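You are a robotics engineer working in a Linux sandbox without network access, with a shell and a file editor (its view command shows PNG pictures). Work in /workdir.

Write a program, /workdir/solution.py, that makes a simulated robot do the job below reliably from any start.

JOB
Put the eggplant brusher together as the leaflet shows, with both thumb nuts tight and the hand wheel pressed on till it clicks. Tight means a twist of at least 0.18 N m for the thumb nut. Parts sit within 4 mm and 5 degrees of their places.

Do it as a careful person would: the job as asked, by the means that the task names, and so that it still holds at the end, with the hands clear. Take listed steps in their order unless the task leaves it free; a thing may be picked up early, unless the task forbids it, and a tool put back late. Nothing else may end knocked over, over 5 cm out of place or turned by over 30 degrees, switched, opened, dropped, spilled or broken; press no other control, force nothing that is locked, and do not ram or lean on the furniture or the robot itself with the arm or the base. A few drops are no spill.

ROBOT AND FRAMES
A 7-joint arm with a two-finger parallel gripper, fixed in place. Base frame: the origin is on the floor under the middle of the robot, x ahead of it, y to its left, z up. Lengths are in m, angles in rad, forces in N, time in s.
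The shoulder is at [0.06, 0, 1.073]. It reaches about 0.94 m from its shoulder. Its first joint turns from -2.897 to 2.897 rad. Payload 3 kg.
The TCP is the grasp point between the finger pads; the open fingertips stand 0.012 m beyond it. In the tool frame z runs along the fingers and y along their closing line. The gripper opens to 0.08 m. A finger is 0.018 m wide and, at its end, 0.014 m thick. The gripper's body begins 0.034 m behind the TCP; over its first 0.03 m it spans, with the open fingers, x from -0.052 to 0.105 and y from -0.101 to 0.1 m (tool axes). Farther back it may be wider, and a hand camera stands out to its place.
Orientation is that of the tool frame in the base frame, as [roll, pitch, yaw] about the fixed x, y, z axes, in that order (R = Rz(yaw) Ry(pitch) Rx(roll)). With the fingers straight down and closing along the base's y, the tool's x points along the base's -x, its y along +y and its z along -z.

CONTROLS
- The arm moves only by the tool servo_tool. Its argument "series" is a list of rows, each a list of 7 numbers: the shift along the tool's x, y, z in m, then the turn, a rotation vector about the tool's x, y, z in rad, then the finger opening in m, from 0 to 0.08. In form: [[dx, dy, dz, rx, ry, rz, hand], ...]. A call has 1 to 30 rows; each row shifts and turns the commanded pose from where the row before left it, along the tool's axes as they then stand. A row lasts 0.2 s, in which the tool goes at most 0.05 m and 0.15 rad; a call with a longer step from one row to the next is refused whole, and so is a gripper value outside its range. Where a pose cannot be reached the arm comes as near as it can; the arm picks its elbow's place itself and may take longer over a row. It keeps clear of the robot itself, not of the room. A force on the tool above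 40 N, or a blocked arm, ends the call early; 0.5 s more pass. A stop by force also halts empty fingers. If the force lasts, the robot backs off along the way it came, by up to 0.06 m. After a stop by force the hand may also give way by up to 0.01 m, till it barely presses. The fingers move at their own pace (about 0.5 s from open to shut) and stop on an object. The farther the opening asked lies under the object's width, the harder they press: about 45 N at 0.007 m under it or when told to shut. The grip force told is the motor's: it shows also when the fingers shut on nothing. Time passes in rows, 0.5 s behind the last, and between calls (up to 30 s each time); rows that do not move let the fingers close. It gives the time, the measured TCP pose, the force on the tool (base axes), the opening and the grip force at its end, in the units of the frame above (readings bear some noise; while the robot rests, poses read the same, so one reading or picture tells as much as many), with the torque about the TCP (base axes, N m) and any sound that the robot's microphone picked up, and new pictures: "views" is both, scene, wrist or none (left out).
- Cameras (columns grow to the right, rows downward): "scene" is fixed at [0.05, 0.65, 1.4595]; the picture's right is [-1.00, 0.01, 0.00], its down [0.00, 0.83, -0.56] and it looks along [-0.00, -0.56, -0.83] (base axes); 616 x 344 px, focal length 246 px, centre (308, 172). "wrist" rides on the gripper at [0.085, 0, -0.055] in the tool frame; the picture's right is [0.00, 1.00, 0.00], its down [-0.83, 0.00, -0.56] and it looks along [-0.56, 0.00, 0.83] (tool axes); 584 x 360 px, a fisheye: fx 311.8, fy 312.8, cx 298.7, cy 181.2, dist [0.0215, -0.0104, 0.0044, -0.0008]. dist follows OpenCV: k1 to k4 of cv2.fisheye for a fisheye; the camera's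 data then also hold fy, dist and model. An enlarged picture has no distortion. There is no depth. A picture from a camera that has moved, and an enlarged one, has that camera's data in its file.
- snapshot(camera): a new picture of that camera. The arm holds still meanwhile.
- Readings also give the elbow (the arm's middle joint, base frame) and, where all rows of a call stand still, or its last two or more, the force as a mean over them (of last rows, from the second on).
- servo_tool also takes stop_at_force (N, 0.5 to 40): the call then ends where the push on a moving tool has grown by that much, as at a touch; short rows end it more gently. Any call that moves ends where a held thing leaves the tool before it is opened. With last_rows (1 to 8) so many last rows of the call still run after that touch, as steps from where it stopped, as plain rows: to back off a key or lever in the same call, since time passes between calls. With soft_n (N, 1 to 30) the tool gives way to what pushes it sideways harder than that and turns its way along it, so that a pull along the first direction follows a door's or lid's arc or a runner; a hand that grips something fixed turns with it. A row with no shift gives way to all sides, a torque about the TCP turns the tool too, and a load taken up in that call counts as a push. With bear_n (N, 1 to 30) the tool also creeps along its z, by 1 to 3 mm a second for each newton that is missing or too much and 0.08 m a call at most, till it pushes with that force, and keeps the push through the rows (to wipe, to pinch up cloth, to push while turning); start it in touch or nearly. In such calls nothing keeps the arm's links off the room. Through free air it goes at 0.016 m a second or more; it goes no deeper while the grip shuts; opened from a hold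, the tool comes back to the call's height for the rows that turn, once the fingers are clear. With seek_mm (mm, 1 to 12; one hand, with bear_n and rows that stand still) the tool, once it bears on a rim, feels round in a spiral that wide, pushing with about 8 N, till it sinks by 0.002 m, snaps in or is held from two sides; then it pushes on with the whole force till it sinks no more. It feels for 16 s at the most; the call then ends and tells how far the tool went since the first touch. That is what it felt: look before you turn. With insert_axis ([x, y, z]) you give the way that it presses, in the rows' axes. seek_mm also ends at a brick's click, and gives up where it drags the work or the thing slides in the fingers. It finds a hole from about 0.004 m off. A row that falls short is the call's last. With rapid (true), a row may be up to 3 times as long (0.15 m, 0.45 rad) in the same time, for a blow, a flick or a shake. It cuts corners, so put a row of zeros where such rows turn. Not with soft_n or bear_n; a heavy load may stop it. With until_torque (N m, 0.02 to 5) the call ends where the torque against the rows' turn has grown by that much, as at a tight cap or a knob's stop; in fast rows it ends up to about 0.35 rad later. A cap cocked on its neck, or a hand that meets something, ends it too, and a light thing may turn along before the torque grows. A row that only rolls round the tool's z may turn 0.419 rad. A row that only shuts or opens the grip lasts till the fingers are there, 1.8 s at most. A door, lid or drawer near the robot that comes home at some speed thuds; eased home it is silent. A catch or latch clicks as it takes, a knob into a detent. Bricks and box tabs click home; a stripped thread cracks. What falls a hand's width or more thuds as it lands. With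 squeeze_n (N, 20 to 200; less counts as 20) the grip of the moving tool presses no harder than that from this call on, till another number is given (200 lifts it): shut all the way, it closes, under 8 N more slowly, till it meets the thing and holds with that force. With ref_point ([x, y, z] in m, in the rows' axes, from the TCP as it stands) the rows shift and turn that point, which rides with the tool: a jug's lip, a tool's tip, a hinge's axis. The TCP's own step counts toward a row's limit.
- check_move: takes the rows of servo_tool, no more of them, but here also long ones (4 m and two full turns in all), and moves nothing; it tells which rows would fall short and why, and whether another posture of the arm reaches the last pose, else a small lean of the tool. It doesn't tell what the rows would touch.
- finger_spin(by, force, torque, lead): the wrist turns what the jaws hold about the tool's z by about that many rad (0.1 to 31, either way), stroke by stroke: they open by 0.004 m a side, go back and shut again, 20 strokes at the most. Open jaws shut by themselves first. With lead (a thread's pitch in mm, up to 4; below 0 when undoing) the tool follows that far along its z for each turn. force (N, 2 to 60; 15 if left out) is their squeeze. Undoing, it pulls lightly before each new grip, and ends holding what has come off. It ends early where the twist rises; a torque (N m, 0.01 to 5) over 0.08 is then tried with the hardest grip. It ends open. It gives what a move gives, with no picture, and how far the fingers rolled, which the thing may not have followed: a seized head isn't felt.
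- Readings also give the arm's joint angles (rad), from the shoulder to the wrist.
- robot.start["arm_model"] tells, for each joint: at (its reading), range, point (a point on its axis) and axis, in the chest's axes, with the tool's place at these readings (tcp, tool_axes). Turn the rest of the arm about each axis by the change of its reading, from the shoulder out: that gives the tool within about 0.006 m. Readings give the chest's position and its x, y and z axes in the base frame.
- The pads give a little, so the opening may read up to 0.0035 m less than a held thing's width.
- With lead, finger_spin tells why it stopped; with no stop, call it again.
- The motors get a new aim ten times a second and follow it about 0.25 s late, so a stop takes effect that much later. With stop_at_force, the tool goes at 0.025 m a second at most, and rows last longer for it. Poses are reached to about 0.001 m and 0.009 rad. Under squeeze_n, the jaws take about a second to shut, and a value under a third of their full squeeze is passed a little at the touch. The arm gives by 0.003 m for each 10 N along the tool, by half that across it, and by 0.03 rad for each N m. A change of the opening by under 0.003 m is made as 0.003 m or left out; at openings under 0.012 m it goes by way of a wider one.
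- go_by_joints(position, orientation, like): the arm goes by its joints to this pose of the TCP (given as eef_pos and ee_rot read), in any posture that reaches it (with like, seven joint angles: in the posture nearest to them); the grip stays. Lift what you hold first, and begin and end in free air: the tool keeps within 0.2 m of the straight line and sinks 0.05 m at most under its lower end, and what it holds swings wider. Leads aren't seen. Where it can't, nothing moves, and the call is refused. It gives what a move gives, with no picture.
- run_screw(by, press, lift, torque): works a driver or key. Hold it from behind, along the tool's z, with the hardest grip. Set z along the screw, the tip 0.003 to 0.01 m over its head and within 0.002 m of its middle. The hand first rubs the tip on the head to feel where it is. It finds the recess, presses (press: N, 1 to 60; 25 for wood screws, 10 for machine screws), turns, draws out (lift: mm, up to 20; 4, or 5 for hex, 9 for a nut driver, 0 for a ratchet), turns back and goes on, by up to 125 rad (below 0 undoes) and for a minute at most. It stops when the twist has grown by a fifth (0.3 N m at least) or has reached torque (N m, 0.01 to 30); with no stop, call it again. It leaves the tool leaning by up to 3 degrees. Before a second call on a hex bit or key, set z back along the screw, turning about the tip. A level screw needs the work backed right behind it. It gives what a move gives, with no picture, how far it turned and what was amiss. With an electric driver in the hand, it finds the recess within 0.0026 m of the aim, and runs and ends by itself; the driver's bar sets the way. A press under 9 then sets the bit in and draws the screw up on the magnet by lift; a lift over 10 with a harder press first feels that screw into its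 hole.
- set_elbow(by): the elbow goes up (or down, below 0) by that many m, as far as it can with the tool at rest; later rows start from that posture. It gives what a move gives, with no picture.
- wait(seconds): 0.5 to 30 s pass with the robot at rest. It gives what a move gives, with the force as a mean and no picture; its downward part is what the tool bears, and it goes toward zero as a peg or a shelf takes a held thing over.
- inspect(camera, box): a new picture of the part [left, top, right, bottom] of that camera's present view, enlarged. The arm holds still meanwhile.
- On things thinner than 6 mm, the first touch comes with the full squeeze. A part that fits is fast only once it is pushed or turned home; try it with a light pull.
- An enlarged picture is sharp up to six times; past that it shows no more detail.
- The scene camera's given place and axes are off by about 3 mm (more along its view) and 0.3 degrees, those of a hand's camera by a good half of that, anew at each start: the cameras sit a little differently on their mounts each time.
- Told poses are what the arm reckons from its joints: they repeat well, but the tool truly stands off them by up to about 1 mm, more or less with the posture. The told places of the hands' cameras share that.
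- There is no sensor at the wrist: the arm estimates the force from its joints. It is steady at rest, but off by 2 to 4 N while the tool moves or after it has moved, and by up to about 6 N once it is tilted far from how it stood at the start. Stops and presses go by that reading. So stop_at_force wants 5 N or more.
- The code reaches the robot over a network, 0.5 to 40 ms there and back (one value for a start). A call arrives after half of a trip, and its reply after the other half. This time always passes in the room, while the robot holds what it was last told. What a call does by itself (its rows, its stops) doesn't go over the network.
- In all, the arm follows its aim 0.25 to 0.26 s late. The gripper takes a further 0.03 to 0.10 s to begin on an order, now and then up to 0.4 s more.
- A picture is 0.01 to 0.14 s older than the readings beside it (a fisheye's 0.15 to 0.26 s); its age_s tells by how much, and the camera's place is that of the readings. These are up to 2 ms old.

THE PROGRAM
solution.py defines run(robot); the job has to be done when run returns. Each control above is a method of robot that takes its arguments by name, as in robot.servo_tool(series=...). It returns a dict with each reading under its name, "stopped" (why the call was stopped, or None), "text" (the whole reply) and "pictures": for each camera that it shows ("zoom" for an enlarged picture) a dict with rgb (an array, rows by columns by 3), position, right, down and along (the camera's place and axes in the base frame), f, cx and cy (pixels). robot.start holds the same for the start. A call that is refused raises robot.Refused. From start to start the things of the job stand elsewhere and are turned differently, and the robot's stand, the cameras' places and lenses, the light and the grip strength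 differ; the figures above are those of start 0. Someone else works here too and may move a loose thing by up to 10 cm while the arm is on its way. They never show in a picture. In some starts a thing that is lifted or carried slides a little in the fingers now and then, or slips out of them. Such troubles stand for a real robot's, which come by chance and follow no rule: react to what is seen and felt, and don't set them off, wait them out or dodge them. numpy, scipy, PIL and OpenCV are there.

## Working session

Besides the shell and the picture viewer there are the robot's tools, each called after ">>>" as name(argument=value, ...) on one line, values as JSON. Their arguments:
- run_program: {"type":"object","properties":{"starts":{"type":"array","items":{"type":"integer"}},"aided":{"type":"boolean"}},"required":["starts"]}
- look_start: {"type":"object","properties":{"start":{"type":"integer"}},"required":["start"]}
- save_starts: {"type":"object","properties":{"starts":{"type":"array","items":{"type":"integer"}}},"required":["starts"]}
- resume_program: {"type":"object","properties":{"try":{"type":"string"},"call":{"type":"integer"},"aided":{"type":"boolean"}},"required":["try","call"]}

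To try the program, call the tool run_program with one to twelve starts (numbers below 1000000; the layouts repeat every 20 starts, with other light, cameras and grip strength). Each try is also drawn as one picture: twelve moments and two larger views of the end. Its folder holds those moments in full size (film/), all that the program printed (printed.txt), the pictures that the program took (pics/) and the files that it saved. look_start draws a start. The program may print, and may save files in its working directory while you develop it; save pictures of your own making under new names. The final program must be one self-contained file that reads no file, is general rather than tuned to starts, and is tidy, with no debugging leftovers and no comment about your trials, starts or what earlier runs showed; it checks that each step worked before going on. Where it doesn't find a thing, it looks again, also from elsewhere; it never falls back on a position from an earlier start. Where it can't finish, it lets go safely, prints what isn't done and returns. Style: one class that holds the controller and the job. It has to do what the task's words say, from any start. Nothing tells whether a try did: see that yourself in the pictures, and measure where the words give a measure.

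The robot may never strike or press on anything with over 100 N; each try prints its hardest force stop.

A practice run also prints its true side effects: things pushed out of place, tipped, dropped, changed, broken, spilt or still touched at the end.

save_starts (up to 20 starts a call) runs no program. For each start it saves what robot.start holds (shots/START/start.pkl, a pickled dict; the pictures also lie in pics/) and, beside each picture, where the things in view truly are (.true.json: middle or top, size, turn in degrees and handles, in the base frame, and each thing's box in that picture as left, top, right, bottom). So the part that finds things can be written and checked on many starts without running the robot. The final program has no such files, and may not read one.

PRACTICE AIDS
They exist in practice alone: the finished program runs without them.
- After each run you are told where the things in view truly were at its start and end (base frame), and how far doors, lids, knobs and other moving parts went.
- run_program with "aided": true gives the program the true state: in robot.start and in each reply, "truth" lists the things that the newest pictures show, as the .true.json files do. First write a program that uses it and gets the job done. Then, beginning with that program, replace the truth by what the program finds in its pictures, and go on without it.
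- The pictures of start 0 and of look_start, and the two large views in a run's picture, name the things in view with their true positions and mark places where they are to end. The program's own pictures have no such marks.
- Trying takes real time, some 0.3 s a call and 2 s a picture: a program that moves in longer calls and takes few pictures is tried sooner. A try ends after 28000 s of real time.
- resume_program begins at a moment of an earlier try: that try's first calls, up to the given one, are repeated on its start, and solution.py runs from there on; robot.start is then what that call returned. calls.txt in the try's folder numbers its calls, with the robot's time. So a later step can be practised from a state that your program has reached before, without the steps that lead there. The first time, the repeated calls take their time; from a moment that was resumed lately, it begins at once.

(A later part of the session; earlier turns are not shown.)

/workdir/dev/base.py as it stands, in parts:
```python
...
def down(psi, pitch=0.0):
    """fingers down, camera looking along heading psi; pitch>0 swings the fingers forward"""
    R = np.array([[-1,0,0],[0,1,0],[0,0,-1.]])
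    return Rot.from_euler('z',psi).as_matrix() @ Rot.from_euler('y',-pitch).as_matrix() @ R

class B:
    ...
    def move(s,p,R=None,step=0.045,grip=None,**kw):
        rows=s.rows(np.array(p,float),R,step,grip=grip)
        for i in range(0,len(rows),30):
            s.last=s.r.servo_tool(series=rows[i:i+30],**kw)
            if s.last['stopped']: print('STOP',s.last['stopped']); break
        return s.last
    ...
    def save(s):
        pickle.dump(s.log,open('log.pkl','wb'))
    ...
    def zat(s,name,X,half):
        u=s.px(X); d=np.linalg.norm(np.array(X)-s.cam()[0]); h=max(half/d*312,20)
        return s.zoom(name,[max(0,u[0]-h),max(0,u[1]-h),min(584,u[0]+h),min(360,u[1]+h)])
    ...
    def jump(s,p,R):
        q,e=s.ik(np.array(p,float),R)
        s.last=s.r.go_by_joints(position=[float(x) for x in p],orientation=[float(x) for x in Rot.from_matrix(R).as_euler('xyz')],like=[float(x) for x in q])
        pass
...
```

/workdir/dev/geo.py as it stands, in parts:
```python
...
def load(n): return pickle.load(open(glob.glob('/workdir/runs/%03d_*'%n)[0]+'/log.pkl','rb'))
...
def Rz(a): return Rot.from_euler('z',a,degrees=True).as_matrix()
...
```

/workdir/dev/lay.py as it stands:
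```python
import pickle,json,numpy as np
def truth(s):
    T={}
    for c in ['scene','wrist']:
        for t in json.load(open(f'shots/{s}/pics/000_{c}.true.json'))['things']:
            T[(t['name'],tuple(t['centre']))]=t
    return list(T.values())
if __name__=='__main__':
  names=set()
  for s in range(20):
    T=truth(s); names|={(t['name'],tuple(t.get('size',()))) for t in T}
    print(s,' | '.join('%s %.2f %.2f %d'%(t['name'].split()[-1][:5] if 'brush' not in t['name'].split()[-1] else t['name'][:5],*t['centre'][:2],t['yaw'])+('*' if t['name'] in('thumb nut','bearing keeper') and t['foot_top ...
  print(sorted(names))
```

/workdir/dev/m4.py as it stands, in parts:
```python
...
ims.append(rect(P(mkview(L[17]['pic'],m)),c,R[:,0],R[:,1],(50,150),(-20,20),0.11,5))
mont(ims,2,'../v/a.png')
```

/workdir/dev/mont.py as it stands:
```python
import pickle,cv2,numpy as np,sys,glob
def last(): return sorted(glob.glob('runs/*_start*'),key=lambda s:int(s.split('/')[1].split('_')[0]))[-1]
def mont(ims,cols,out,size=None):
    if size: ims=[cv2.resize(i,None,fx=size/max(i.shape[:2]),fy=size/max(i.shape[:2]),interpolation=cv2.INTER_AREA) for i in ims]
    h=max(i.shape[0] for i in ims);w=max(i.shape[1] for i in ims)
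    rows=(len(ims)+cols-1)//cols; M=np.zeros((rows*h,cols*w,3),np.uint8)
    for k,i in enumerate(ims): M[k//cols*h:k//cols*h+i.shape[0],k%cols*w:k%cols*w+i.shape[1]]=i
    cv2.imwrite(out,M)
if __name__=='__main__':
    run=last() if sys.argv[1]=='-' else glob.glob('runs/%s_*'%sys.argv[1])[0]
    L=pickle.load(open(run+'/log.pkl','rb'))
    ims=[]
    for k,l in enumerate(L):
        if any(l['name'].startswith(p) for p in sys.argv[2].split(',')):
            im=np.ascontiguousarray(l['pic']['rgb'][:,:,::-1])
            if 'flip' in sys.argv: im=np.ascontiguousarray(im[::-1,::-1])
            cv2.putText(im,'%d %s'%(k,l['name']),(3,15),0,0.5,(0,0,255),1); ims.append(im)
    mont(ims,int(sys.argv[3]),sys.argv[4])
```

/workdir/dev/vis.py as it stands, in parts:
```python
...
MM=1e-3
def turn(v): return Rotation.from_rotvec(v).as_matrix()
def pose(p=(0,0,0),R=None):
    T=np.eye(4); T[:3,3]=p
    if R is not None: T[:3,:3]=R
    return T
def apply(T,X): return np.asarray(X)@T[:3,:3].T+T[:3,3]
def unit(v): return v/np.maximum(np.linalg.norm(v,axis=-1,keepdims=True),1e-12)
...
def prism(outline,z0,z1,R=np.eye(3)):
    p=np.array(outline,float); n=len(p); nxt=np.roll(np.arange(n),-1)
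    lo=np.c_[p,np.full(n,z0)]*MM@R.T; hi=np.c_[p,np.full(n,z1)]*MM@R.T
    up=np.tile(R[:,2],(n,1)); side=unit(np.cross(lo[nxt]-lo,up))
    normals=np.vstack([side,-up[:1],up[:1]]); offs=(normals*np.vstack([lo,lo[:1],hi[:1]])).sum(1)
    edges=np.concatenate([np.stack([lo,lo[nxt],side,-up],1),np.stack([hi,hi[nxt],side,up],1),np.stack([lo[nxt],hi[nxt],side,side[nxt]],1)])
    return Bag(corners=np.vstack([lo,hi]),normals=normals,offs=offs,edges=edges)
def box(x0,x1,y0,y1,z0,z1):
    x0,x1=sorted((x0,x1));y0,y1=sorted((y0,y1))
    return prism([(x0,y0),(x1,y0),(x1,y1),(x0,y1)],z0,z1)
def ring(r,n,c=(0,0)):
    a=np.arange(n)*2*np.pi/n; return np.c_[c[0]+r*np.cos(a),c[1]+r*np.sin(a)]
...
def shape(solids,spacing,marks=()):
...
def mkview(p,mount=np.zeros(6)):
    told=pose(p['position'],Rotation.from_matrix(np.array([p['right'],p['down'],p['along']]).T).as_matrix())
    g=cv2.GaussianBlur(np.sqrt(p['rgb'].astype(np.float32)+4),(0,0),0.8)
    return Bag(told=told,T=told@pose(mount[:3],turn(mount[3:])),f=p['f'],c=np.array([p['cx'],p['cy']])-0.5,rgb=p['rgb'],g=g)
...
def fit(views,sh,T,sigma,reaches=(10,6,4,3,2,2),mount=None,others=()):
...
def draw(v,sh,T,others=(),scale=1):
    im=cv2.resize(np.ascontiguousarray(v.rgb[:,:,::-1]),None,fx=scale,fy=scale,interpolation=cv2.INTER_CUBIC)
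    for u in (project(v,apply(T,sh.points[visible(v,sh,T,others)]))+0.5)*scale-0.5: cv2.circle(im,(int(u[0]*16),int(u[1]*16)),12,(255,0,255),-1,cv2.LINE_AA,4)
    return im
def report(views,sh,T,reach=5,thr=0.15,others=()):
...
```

```bash
cd /workdir/dev; cat > m5.py <<'E'
from geo import load,rect,Rz
from vis import *
from mont import mont
def frame_solids():
    S=[box(-96,96,-70,70,0,10)]
    for s in(1,-1):
        S+=[box(s*78,s*96,-70,55.5,10,55),box(s*78,s*96,55.5,70,10,30),box(s*84,s*96,55.5,64.5,30,74),box(s*78,s*96,64.5,70,30,74)]
        S+=[box(s*78,s*96,a,b,55,74) for a,b in((-70,-35.7),(-22.3,22.3),(35.7,55.5))]
        S+=[box(s*93,s*96,y-6.7,y+6.7,55,74) for y in (-29,29) if (s,y)!=(1,-29)]
        S+=[prism(ring(3,12,(s*87,0)),74,102)]
    return S
if __name__=='__main__':
  sh=shape(frame_solids(),2)
  L=load(9)
  for ks in (range(4),range(4,8),range(8)):
    V=[mkview(L[k]['pic']) for k in ks]; m=np.zeros(6)
    T,q,_=fit(V,sh,pose([0.667,-0.16,0.74],Rz(-95)),[.01,.01,1e-5,1e-5,1e-5,.1],(14,10,8,6,4,3,2,2),m)
    print(T[:3,3],np.degrees(np.arctan2(T[1,0],T[0,0])),q,np.round(m*1000,2))
  for v in V+[mkview(load(5)[k]['pic'],m) for k in range(7,13)]:
    T1,q,_=fit([v],sh,T,[.005,.005,.005,.01,.01,.02],(10,8,6,4,3,2,2)); print(np.round((apply(T1,[0,0,.074])-apply(T,[0,0,.074]))*1000,2),np.round(Rotation.from_matrix(T1[:3,:3]@T[:3,:3].T).as_rotvec()*1000,1),round(q,2))
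  report(V,sh,T,4,0.35)
  mont([draw(v,sh,T) for v in V[2:8]],3,'../v/a.png')
E
python3 m5.py
```

```text
[ 0.66649372 -0.15985745  0.74000004] -95.00592695253688 0.7291469573974609 [-1.21 -0.15  4.08  0.74  0.52  0.7 ]
[ 0.6663411  -0.15986878  0.74000004] -95.01943652978133 0.7466254830360413 [-1.3  -0.14  4.11  1.48  0.88  1.03]
[ 0.66641674 -0.15986235  0.74000005] -95.01305454619443 0.7369282841682434 [-1.27 -0.35  4.1   0.22  0.77  0.99]
[-0.1   0.16  0.01] [-1.1  3.5 -0.2] 0.8
[0.13 0.02 0.12] [-1.3 -1.   0.2] 0.7
[-0.15 -0.   -0.2 ] [ 1.4  1.7 -0.4] 0.76
[ 0.08 -0.03 -0.21] [-1.  -0.3  0. ] 0.72
[-0.08  0.14 -0.15] [-2.2  3.  -0.3] 0.77
[ 0.04 -0.08  0.24] [-1.1 -5.3 -0.4] 0.8
[-0.15  0.03  0.01] [ 1.9  1.9 -0.5] 0.79
[-0.15 -0.12 -0.06] [0.6 2.  0.1] 0.74
[-0.48 -0.39  0.15] [-0.1 -5.3 -0.9] 0.72
[ 0.35  0.05 -0.14] [-1.5 -1.7 -0.4] 0.8
[0.08 0.47 0.17] [ 1.6  1.  -0.1] 0.74
[-0.06 -1.06  0.05] [-5.6  1.7 -0.1] 0.78
[-0.13 -0.54  0.45] [-1.2  1.3 -0.2] 0.68
[0.47 0.38 0.25] [-2.1 -2.1 -0.8] 0.67
[-96:96]     -70.0+0.42   0.0+2.10     75
[96:-96]     70.0+0.33    0.0+4.97     171
[-96:96]     -70.0+0.38   10.0+0.54    173
[96:-96]     70.0-0.29    10.0-1.75    247
-96.0+0.18   70.0-0.43    [0:10]       5
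78.0-0.02    55.5+1.50    [10:55]      61
78.0-0.08    [70:56]      30.0-0.67    18
78.0+0.06    64.5-1.52    [30:74]      116
96.0+0.00    -35.7+0.95   [55:74]      30
78.0+0.12    -35.7+1.21   [55:74]      47
96.0-1.42    -22.3-1.89   [55:74]      12
78.0+0.09    22.3+1.28    [55:74]      41
78.0+0.09    -22.3-1.19   [55:74]      33
[78:96]      35.7+0.05    74.0+0.60    37
[96:78]      55.5+0.10    74.0+0.44    20
78.0-0.05    55.5+1.50    [55:74]      40
78.0+0.03    35.7-1.17    [55:74]      38
[87:86]      [3:3]        102.0-0.21   3
[84:84]      [1:0]        102.0-0.07   1
[84:84]      [0:-1]       102.0+0.65   3
-78.0+0.07   55.5+1.47    [10:55]      61
-78.0+0.39   [56:70]      30.0+0.03    14
-78.0-0.10   [64:70]      74.0-0.34    9
-96.0-0.22   [70:64]      74.0-0.41    10
-78.0-0.11   64.5-1.44    [30:74]      127
-78.0-0.10   [-70:-36]    74.0-0.35    116
-96.0-0.21   [-36:-70]    74.0-0.42    109
-78.0-0.11   -35.7+1.27   [55:74]      42
[-96:-78]    -22.3+0.19   74.0+0.30    28
-96.0-0.21   [22:-22]     74.0-0.37    120
-78.0+0.13   -22.3-1.31   [55:74]      35
-78.0+0.02   22.3+1.19    [55:74]      40
[-96:-78]    35.7-0.00    74.0+0.62    33
-96.0-0.18   [56:36]      74.0-0.33    52
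-78.0-0.13   35.7-1.21    [55:74]      35
-78.0+0.06   55.5+1.43    [55:74]      43
-96.0-0.21   [-22:-36]    74.0-0.35    38
-96.0-0.22   [36:22]      74.0-0.40    39
[-84:-84]    [0:1]        102.0-0.30   4
[-84:-86]    [1:3]        102.0-1.07   2
[-87:-88]    [3:3]        102.0-0.91   4
[-90:-90]    [1:0]        102.0-1.35   1
[-90:-90]    [0:-1]       102.0-1.51   2
[-90:-88]    [-1:-3]      102.0+0.24   2
[-88:-87]    [-3:-3]      102.0-0.61   4
[-86:-84]    [-3:-2]      102.0-0.87   1
[-84:-84]    [-2:0]       102.0-0.38   3
-88.5+1.06   2.6+0.82     [74:102]     19
-89.6-1.10   -1.5+1.27    [74:102]     21
```

```bash
cd /workdir; cat > dev/e1.py <<'E'
def run(robot):
    b=B(robot); D=np.radians
    F=[t for t in robot.start['truth'] if t['name']=='brusher frame'][0]; c=np.array(F['centre']); az=np.arctan2(c[1],c[0]-0.06)
    E=[]
    def err(p,R):
        P,M=b.pose(); E.append(np.r_[(P-p)*1000,Rot.from_matrix(M@R.T).as_rotvec()*1000])
    def show(t): print(t,'mean',np.round(np.mean(E,0),1),'sd',np.round(np.std(E,0),1),'last',np.round(E[-1],1)); E.clear()
    p=np.array([c[0],c[1],0.97]);R=down(az); b.jump(p,R)
    def rel(d,n,tail=0):
        d=np.array(d); b.last=robot.servo_tool(series=[[*map(float,d/n),0,0,0,0.08]]*n+[[0,0,0,0,0,0,0.08]]*tail)
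    for n,tail in ((1,0),(1,3),(8,0),(8,3)):
        for i in range(6):
            rel([0.01,0.01,-0.03],1); rel([-0.01,-0.01,0.03],n,tail); err(p,R)
        show('open loop %d %d'%(n,tail))
    for i in range(8):
        b.move(p+[0.01,0.01,0.03],R); b.move(p,R,step=0.005); err(p,R)
    show('closed loop')
    for i in range(8):
        rel([0.0003,0,0],1); print(np.round((b.pose()[0]-p)@R*1000,1),end='')
    print()
    for i in range(8):
        rel([0,0.0003,0],1); print(np.round((b.pose()[0]-p)@R*1000,1),end='')
E
cat dev/base.py dev/e1.py > solution.py
```

```text
(no output)
```

>>> run_program(starts=[19], aided=true)

```text
start 19: the program ran to its end; ended at 94 s after 81 calls; force stops 0; side effects: none; picture: runs/010_start19/film.png
truly, at the start (base frame, m): brusher frame middle [0.667, -0.16, 0.791], turned -95.0 degrees; dirt pan middle [0.657, -0.331, 0.751], turned 0.0 degrees; drive brush middle [0.62, 0.125, 0.769], turned -82.0 degrees; short brush middle [0.613, 0.055, 0.769], turned -82.0 degrees; bearing keeper middle [0.457, -0.106, 0.758], turned 0.0 degrees; bearing keeper middle [0.53, -0.075, 0.754], turned 134.0 degrees; splash guard middle [0.516, -0.24, 0.79], turned -90.0 degrees; thumb nut middle [0.41, -0.091, 0.748], turned -105.0 degrees; thumb nut middle [0.549, -0.395, 0.748], turned -107.0 degrees; hand wheel middle [0.481, -0.348, 0.775], turned 180.0 degrees; fittings board middle [0.485, -0.218, 0.752], turned -90.0 degrees
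truly, at the end (base frame, m): brusher frame middle [0.667, -0.16, 0.791], turned -95.0 degrees; dirt pan middle [0.657, -0.331, 0.751], turned 0.0 degrees; drive brush middle [0.62, 0.125, 0.769], turned -82.0 degrees; short brush middle [0.613, 0.055, 0.769], turned -82.0 degrees; bearing keeper middle [0.457, -0.106, 0.758], turned 0.0 degrees; bearing keeper middle [0.53, -0.075, 0.754], turned 134.0 degrees; splash guard middle [0.516, -0.24, 0.79], turned -90.0 degrees; thumb nut middle [0.41, -0.091, 0.748], turned -105.0 degrees; thumb nut middle [0.549, -0.395, 0.748], turned -107.0 degrees; hand wheel middle [0.481, -0.348, 0.775], turned 180.0 degrees; fittings board middle [0.485, -0.218, 0.752], turned -90.0 degrees; brusher leaflet middle [0.936, -0.153, 0.873], turned -78.0 degrees; roller rest middle [0.609, 0.09, 0.747], turned -82.0 degrees; seed packet middle [0.645, 0.204, 0.749], turned -93.0 degrees; seed packet middle [0.515, 0.204, 0.749], turned -86.0 degrees
open loop 1 0 mean [0.  0.  0.4 2.  1.5 0.8] sd [0.2 0.1 0.6 0.  0.  0.7] last [ 0.2 -0.1  0.9  2.   1.5  1.1]
open loop 1 3 mean [-0.2  0.  -0.2  2.1  1.2  0.6] sd [0.3 0.3 0.3 0.4 0.4 0.8] last [-0.4  0.  -0.4  2.   1.5  1.1]
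open loop 8 0 mean [-1.   1.8 -1.6  2.3  1.1 -0.2] sd [0.5 0.9 0.6 0.4 0.8 0.7] last [-1.5  3.5 -2.2  2.5 -0.7  0.1]
open loop 8 3 mean [-2.7  4.4 -3.8  1.5 -0.4  1.1] sd [0.4 0.9 0.7 0.  0.  0. ] last [-3.4  5.4 -5.1  1.5 -0.4  1.1]
closed loop mean [-0.1  0.1 -0.   1.  -0.3 -0.6] sd [0.4 0.3 0.3 2.7 2.9 0.4] last [-0.4  0.6 -0.4 -4.  -1.   0.1]
[0.4 0.7 0.1][0.5 0.7 0.2][1.2 0.1 0.3][1.2 0.1 0.5][1.2 0.1 0.5][1.2 0.1 0.5][2.7 0.6 0. ][2.6 0.5 0.2]
[2.7 0.5 0.2][2.6 0.5 0.2][2.9 1.5 0.1][2.2 1.6 0.4][2.2 1.7 0.2][2.2 1.7 0.2][2.8 2.8 0. ][2.8 2.8 0.1]
```

```bash
cd /workdir/dev; cat > feas.py <<'E'
import sys,itertools,time; sys.path.insert(0,'dev')
from vis import *
from lay import truth
D=np.radians
def rz(a): return turn([0,0,a])
def ry(a): return turn([0,a,0])
def rx(a): return turn([a,0,0])
DOWN=np.diag([-1.,1,-1])
def blocks(*rows):
    r=np.array(rows,float).reshape(-1,3,2)*MM
    return r.mean(2),np.abs(r[...,1]-r[...,0])/2
def hand_blocks(gap):
    g=gap/MM/2; rows=[(-20,20,-102,102,-115,-35),(-53,-20,-17,17,-90,-45),(20,75,-7,7,-105,-68),(72,111,-16,16,-92,-48),(-45,45,-45,45,-170,-95)]
    for s in(1,-1): rows+=[(-9,9,s*g,s*(g+14),-10,10),(-10,10,s*(g+4),s*(g+21),-20,-10),(-11,11,s*(g+8),s*(g+27),-36,-20)]
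    return blocks(*rows)
BULK={'frame':[(-96,96,-70,70,0,15),(78,96,-70,70,0,74),(-96,-78,-70,70,0,74),(84,90,-3,3,74,102),(-90,-84,-3,3,74,102)],
'pan':[(-71,71,-45,45,0,22)],'short':[(-75,75,-21,21,-12,12),(-75,75,-12,12,-21,21),(-92,92,-5,5,-5,5)],'drive':[(-75,75,-21,21,-12,12),(-75,75,-12,12,-21,21),(-92,123,-7,7,-7,7)],
'keeper':[(-9,9,-45,45,0,20)],'nut':[(-12,12,-12,12,0,16)],'wheel':[(0,19,-25,25,-25,27)],'guard':[(-83,83,-3,3,0,85)],'board':[(-165,165,-47,47,0,8),(-15,95,23,39,0,24)],'rest':[(-58,58,-75,75,0,13)]}
def obst(items):
    C=[];R=[];H=[]
    for k,T in items:
        c,h=blocks(*BULK[k]); C+=list(apply(T,c));H+=list(h);R+=[T[:3,:3]]*len(c)
    C.append([0,0,0.64]);H.append([2,2,0.1]);R.append(np.eye(3))
    return np.array(C),np.array(R),np.array(H)
def clearance(Ts,hb,ob):
    C,Rb,H=ob; c,h=hb; Ra=Ts[:,:3,:3]
    R=np.einsum('nji,mjk->nmki',Ra,Rb)
    E=np.broadcast_to(np.eye(3),R.shape)
    X=np.cross(E[:,:,:,None],R[:,:,None]).reshape(*R.shape[:2],9,3)
    L=unit(np.concatenate([E,R,X],2))
    t=np.einsum('nji,nmj->nmi',Ra,C[None]-Ts[:,None,:3,3])
    sep=np.abs((L*t[:,:,None]).sum(-1)[...,None]-L@c.T)-np.abs(L)@h.T-(np.abs(L@R.transpose(0,1,3,2))*H[None,:,None]).sum(-1)[...,None]
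    sep=np.where((np.abs(L).sum(-1)>0.5)[...,None],sep,-1)
    return sep.max(2).min((1,2))
SH=np.array([0.06,0,1.073])
def reach(Ts):
    z=Ts[:,:3,2]; F=Ts[:,:3,3]-0.207*z-SH; e=unit(F-z*(F*z).sum(1,keepdims=True))
    q7=np.arctan2((np.cross(e,-Ts[:,:3,0])*z).sum(1),(e*-Ts[:,:3,0]).sum(1)); q7=(q7+0.785+np.pi)%(2*np.pi)-np.pi
    return 0.7194-np.linalg.norm(F-0.088*e,axis=1), 2.86-np.abs(q7)
def G(p,yaw,tilt,roll=0): return pose(np.array(p)*MM,rz(D(yaw))@rx(D(roll))@ry(D(tilt))@DOWN)
P=itertools.product; TI=(0,10,-10,20,-20,30,-30,45,-45,60,-60)
FAM={'pan':([(G((x,s*44,z),y,t),abs(t)+abs(x)/3) for x,s,z,y,t in P((0,20,-20,40,-40),(1,-1),(17,19),(0,180),TI)],0.016),
'short':([(G((x,0,4),y,t),abs(t)+abs(x)/2) for x,y,t in P((0,20,-20),(0,180),TI)],0.052),
'keeper':([(G((0,x,17),y,t),abs(t)+abs(x)) for x,y,t in P((0,12,-12,24,-24,36,-36),(90,270),TI)],0.03),
'nut':([(G((0,0,z),y,t),abs(t)*3+z-14) for z,y,t in P((14,19),range(15,360,30),TI)],0.036),
'wheel':([(G((10,0,3),y,t),abs(t)) for y,t in P((0,180),TI)],0.066),
'guard':([(G((x,0,75),y,t),abs(t)+abs(x)/3) for x,y,t in P((0,30,-30,60,-60),(0,180),TI)],0.02)}
FAM['drive']=FAM['short']
def goal(k,s):
    M=lambda p,a=0:pose(np.array(p)*MM,rz(D(a)))
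    return {'pan':[M((0,0,10),a) for a in(0,180)],'short':[M((0,29,60),a) for a in(0,180)],'drive':[M((0,-29,60))],'keeper':[M((s*87,0,66),a) for a in(0,180)],'nut':[M((s*87,0,86),a) for a in range(0,360,90)],'wheel':[M((107.5,-29,60))],'guard':[M((0,60,30),a) for a in(0,180)]}[k]
def world(s):
    W=[]
    for t in truth(s):
        if 'size' not in t: continue
        n=t['name']; c=np.array(t['centre']); a=D(t['yaw']); low=c-[0,0,t['size'][2]/2]
        if n.endswith('brush'): R=rz(a+np.pi/2); W.append([n[:5],pose(c-R[:,0]*(0.0155 if n[0]=='d' else 0),R)])
        elif n=='hand wheel': R=rz(a+np.pi/2); W.append(['wheel',pose(c-R[:,0]*0.0095,R)])
        elif n.split()[-1] in('frame','pan','keeper','nut','guard'): W.append([n.split()[-1],pose(low,rz(a))])
    g=[T for k,T in W if k=='guard'][0]; W.append(['board',g@pose([-0.022,-0.031,-0.008])])
    return W
if __name__=='__main__':
  for s in range(20):
    W=world(s); F=[T for k,T in W if k=='frame'][0]; out=[]; done=set()
    for k,side in(('pan',0),('drive',0),('short',0),('keeper',1),('keeper',-1),('nut',1),('nut',-1),('wheel',0),('guard',0)):
        i=[i for i,w in enumerate(W) if w[0]==k and i not in done][0]; done.add(i)
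        g=np.array([x for x,_ in FAM[k][0]]); cost=np.array([x for _,x in FAM[k][0]],float)
        ob=obst([w for j,w in enumerate(W) if j!=i])
        pk=W[i][1]@g; c1=clearance(pk,hand_blocks(FAM[k][1]),ob); r1,j1=reach(pk); ok=(c1>0.0008)&(r1>0.005)&(j1>0.05)
        best=None; rb=-1
        for gl in goal(k,side):
            pl=F@gl@g; c2=clearance(pl,hand_blocks(FAM[k][1]-0.009),ob); r2,j2=reach(pl); o2=ok&(c2>0.0002)&(j2>0.05)
            if o2.any(): rb=max(rb,r2[o2].max())
            o2&=r2>0.005
            if o2.any():
                n=np.where(o2,cost,1e9).argmin()
                if best is None or cost[n]<best[0]: best=(cost[n],min(r1[n],r2[n]))
        out.append('%s:%s'%(k[:3],('%d/%d'%(best[0],best[1]*1000) if best else ('NOPLACE(%d)'%(rb*1000) if ok.any() else 'NOPICK'))))
        W[i][1]=F@goal(k,side)[0]
    print(s,' '.join(o.ljust(10) for o in out))
E
cd ..; python3 dev/feas.py
```

```text
0 pan:0/30   dri:0/74   sho:0/49   kee:0/57   kee:0/91   nut:0/58   nut:30/79  whe:10/59  gua:0/21  
1 pan:NOPLACE(-1000) dri:0/68   sho:0/11   kee:20/91  kee:0/41   nut:0/32   nut:5/42   whe:10/44  gua:NOPLACE(-16)
2 pan:0/139  dri:0/251  sho:NOPLACE(-1000) kee:0/199  kee:NOPICK nut:0/200  nut:0/240  whe:10/195 gua:0/168 
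3 pan:0/17   dri:0/56   sho:0/61   kee:NOPLACE(-1000) kee:NOPLACE(-11) nut:0/40   nut:30/21  whe:10/219 gua:0/72  
4 pan:0/83   dri:0/73   sho:NOPLACE(-1000) kee:0/62   kee:NOPICK nut:0/62   nut:0/46   whe:10/84  gua:NOPLACE(3)
5 pan:0/69   dri:0/146  sho:NOPICK kee:0/102  kee:NOPICK nut:0/103  nut:0/126  whe:10/108 gua:0/60  
6 pan:0/61   dri:0/167  sho:10/114 kee:20/175 kee:0/152  nut:0/119  nut:30/184 whe:10/118 gua:0/83  
7 pan:0/33   dri:0/150  sho:NOPLACE(-1000) kee:0/123  kee:NOPICK nut:0/124  nut:0/167  whe:10/119 gua:0/93  
8 pan:6/10   dri:0/47   sho:NOPICK kee:NOPLACE(-1000) kee:0/65   nut:NOPICK nut:0/66   whe:10/93  gua:0/16  
9 pan:0/56   dri:0/109  sho:NOPICK kee:0/133  kee:NOPICK nut:0/134  nut:185/227 whe:10/90  gua:0/201 
10 pan:6/123  dri:0/225  sho:0/198  kee:NOPICK kee:0/137  nut:0/291  nut:30/13  whe:10/216 gua:0/186 
11 pan:6/16   dri:0/119  sho:10/97  kee:0/118  kee:NOPLACE(-1000) nut:NOPICK nut:5/130  whe:10/129 gua:0/70  
12 pan:16/7   dri:0/72   sho:0/16   kee:NOPLACE(-142) kee:0/64   nut:0/19   nut:30/86  whe:10/15  gua:30/7  
13 pan:10/10  dri:0/115  sho:NOPLACE(-1000) kee:0/89   kee:NOPLACE(-1000) nut:5/90   nut:0/102  whe:10/100 gua:0/42  
14 pan:0/93   dri:0/181  sho:0/167  kee:0/260  kee:NOPLACE(-1000) nut:0/262  nut:35/94  whe:10/239 gua:0/161 
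15 pan:0/62   dri:0/192  sho:NOPLACE(-1000) kee:NOPICK kee:0/178  nut:5/181  nut:5/179  whe:10/193 gua:0/126 
16 pan:0/66   dri:0/116  sho:NOPLACE(-1000) kee:NOPLACE(-1000) kee:0/100  nut:0/121  nut:0/101  whe:10/143 gua:0/57  
17 pan:0/29   dri:0/30   sho:NOPLACE(-1000) kee:0/76   kee:NOPLACE(-1000) nut:0/77   nut:90/45  whe:10/94  gua:0/19  
18 pan:0/91   dri:0/207  sho:NOPLACE(-1000) kee:NOPICK kee:NOPICK nut:0/150  nut:0/205  whe:10/141 gua:0/126 
19 pan:0/92   dri:0/204  sho:0/147  kee:0/157  kee:0/186  nut:0/158  nut:0/167  whe:10/159 gua:0/120 
```

```bash
cd /workdir; cat > dev/plot.py <<'E'
from feas import *
from mont import mont
ims=[]
COL={'frame':(0,140,0),'pan':(150,150,150),'short':(200,200,200),'drive':(0,200,230),'keeper':(0,0,0),'nut':(0,150,200),'wheel':(0,0,220),'guard':(0,100,255),'board':(120,160,200)}
for s in range(20):
    W=world(s); B=np.linalg.inv([T for k,T in W if k=='board'][0]); im=np.full((330,480,3),255,np.uint8)
    for k,T in sorted(W,key=lambda w:w[0]!='board'):
        c,h=blocks(*BULK[k])
        for ci,hi in zip(c,h):
            p=apply(B@T,ci+hi*np.array([[1,1,0],[1,-1,0],[-1,-1,0],[-1,1,0]]))[:,:2]*800*[1,-1]+[300,255]
            (cv2.fillPoly(im,[p.astype(np.int32)],COL[k]) if k in('keeper','nut','guard') else cv2.polylines(im,[p.astype(np.int32)],True,COL[k],1))
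    cv2.putText(im,str(s),(5,20),0,0.7,(0,0,255),2); cv2.rectangle(im,(0,0),(479,329),(0,0,0)); ims.append(im)
mont(ims,4,'v/a.png')
E
python3 dev/plot.py
```

```text
(no output)
```

View /workdir/v/a.png

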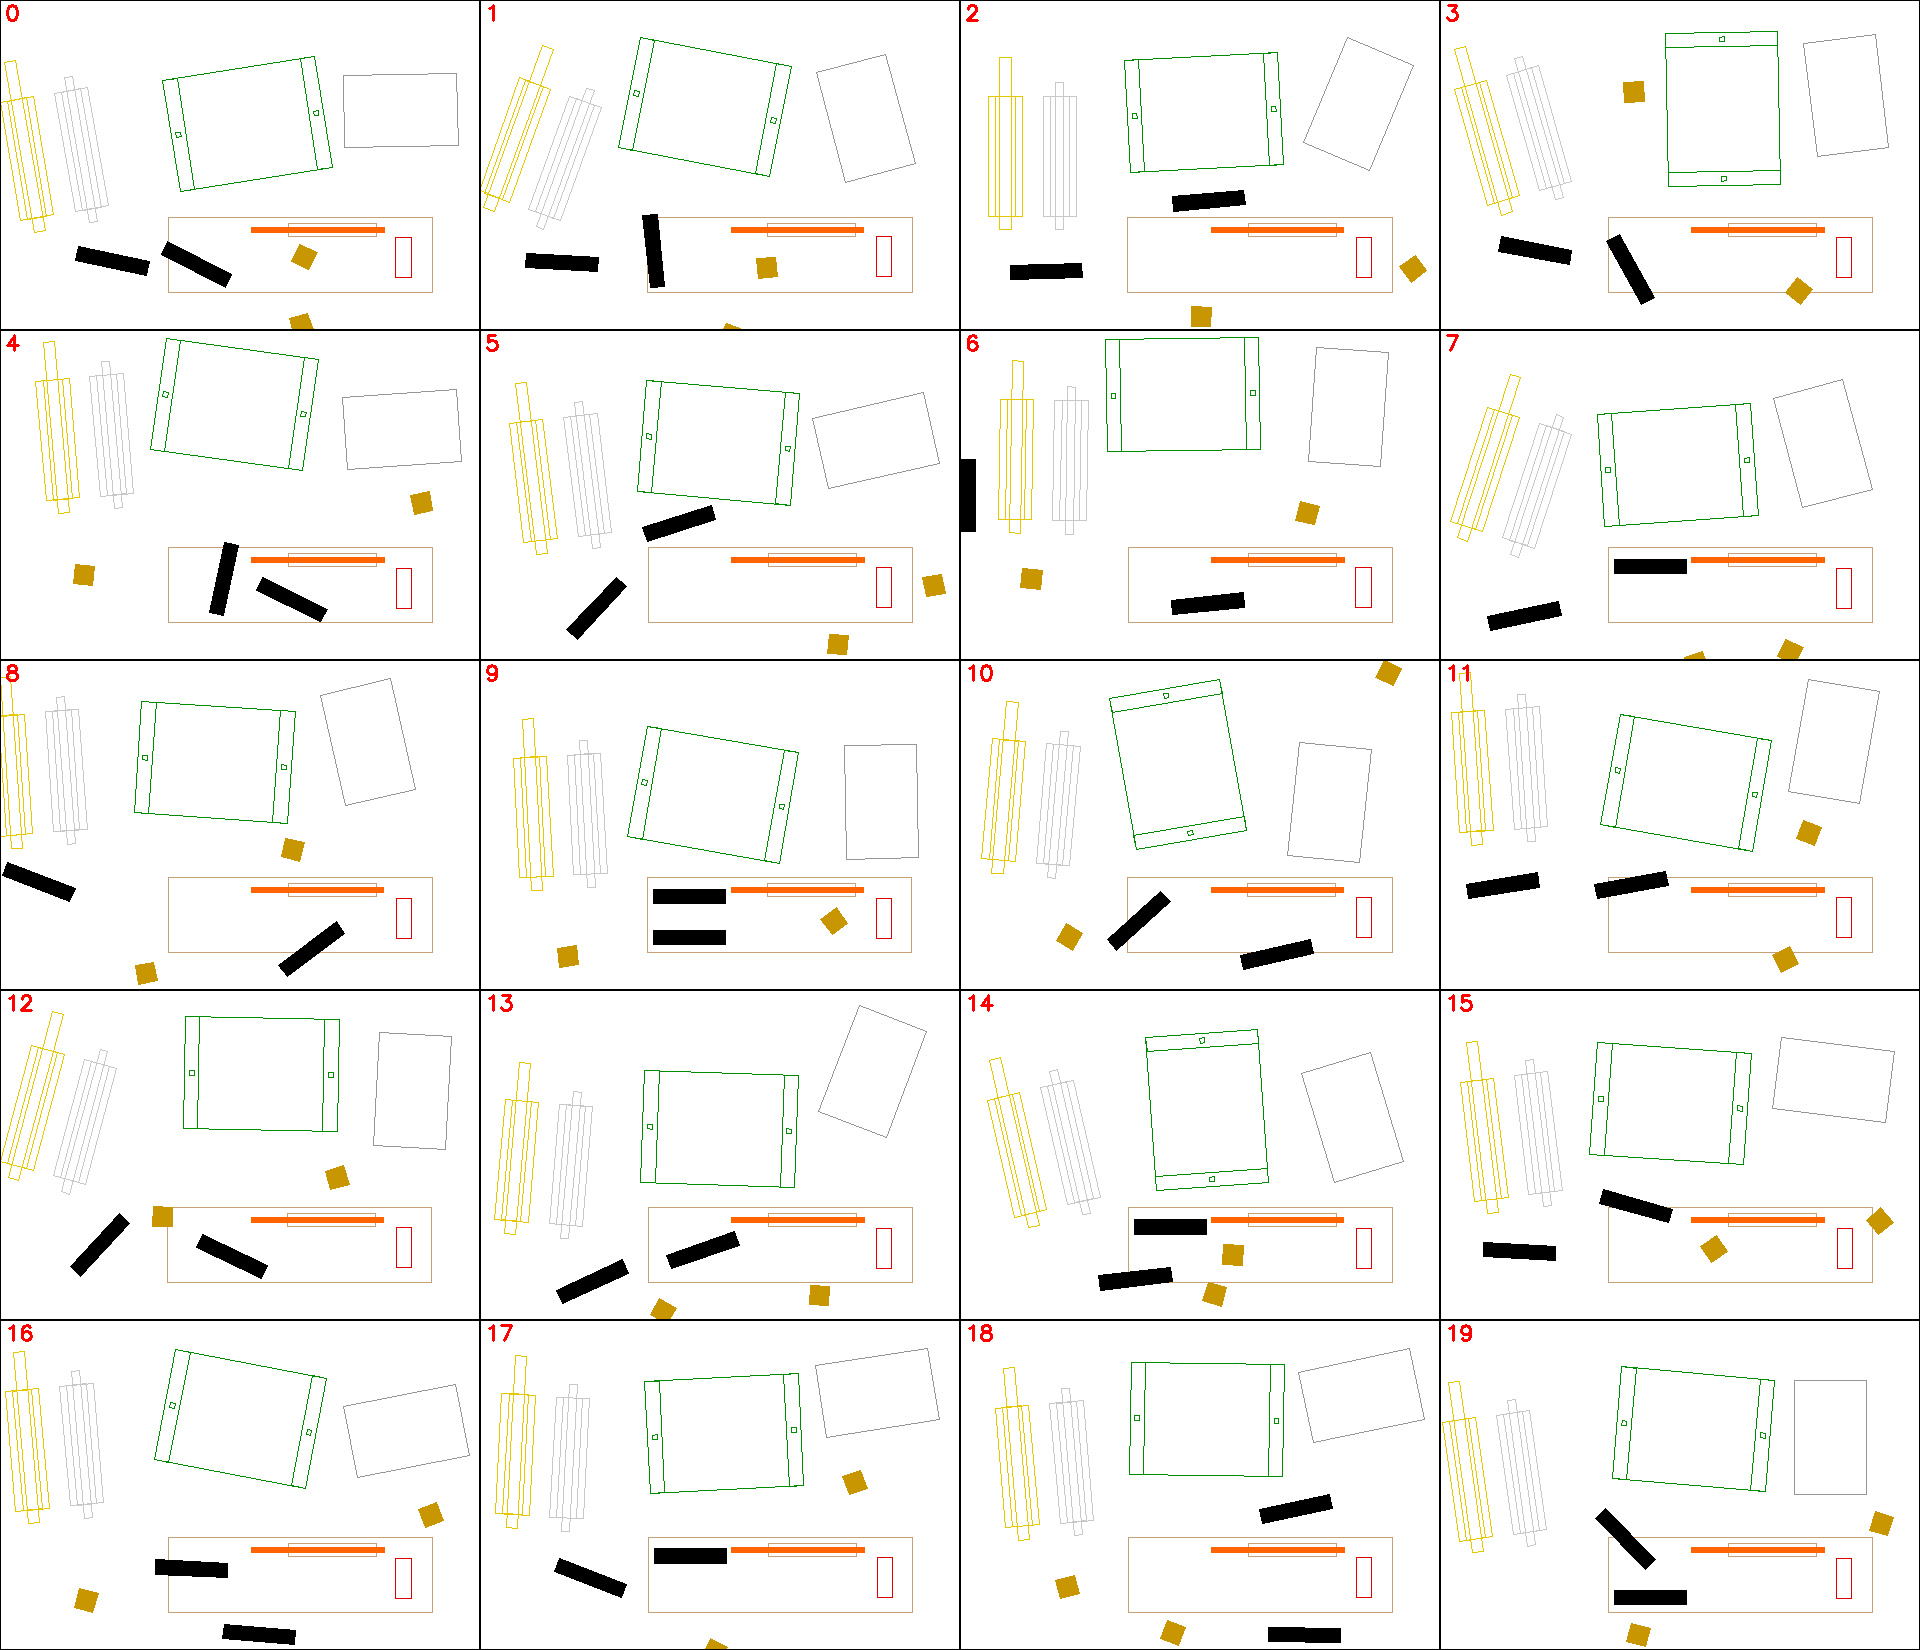

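```bash
cd /workdir; cat > dev/e1.py <<'E'
def run(robot):
    b=B(robot); D=np.radians; seen={}
    def note(r):
        for t in r.get('truth') or []:
            if 'size' in t: seen[(t['name'],tuple(t['centre']))]=t
    note(robot.start)
    def view(name,X,psi,elev,dist,half,off=9):
        R=down(psi,D(55.74+off-elev)); e=D(elev)
        p=np.array(X)-dist*np.array([np.cos(psi)*np.cos(e),np.sin(psi)*np.cos(e),-np.sin(e)])-R@np.array([0.085,0,-0.055])
        try: b.jump(p,R)
        except robot.Refused as ex: return
        b.last=robot.wait(seconds=0.5); note(b.zat(name,X,half))
    p=b.pose()[0]; az=np.arctan2(p[1],p[0]-0.06)
    view('wide',[0.06+0.65*np.cos(az),0.65*np.sin(az),0.74],az,68,0.62,0.42)
    c=np.array([t for t in seen.values() if t['name']=='brusher frame'][0]['centre']); az=np.arctan2(c[1],c[0]-0.06)
    f=np.array([np.cos(az),np.sin(az),0]); l=np.array([-f[1],f[0],0]); c[2]=0.75
    for s in(0.16,-0.13): view('tile',c-0.09*f+s*l,az,75,0.42,0.2)
    for t in list(seen.values()):
        n=t['name'].split()[-1]
        if n in('nut','keeper','pan','wheel'):
            X=np.array(t['centre']); a=np.arctan2(X[1],X[0]-0.06)
            view(n,X,a+(D(90) if n!='pan' else 0),65,0.23 if n!='pan' else 0.27,{'nut':0.035,'keeper':0.065,'pan':0.1,'wheel':0.05}[n],0)
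    b.log.append(dict(name='truth',truth=list(seen.values()))); b.save()
E
cat dev/base.py dev/e1.py > solution.py
```

```text
(no output)
```

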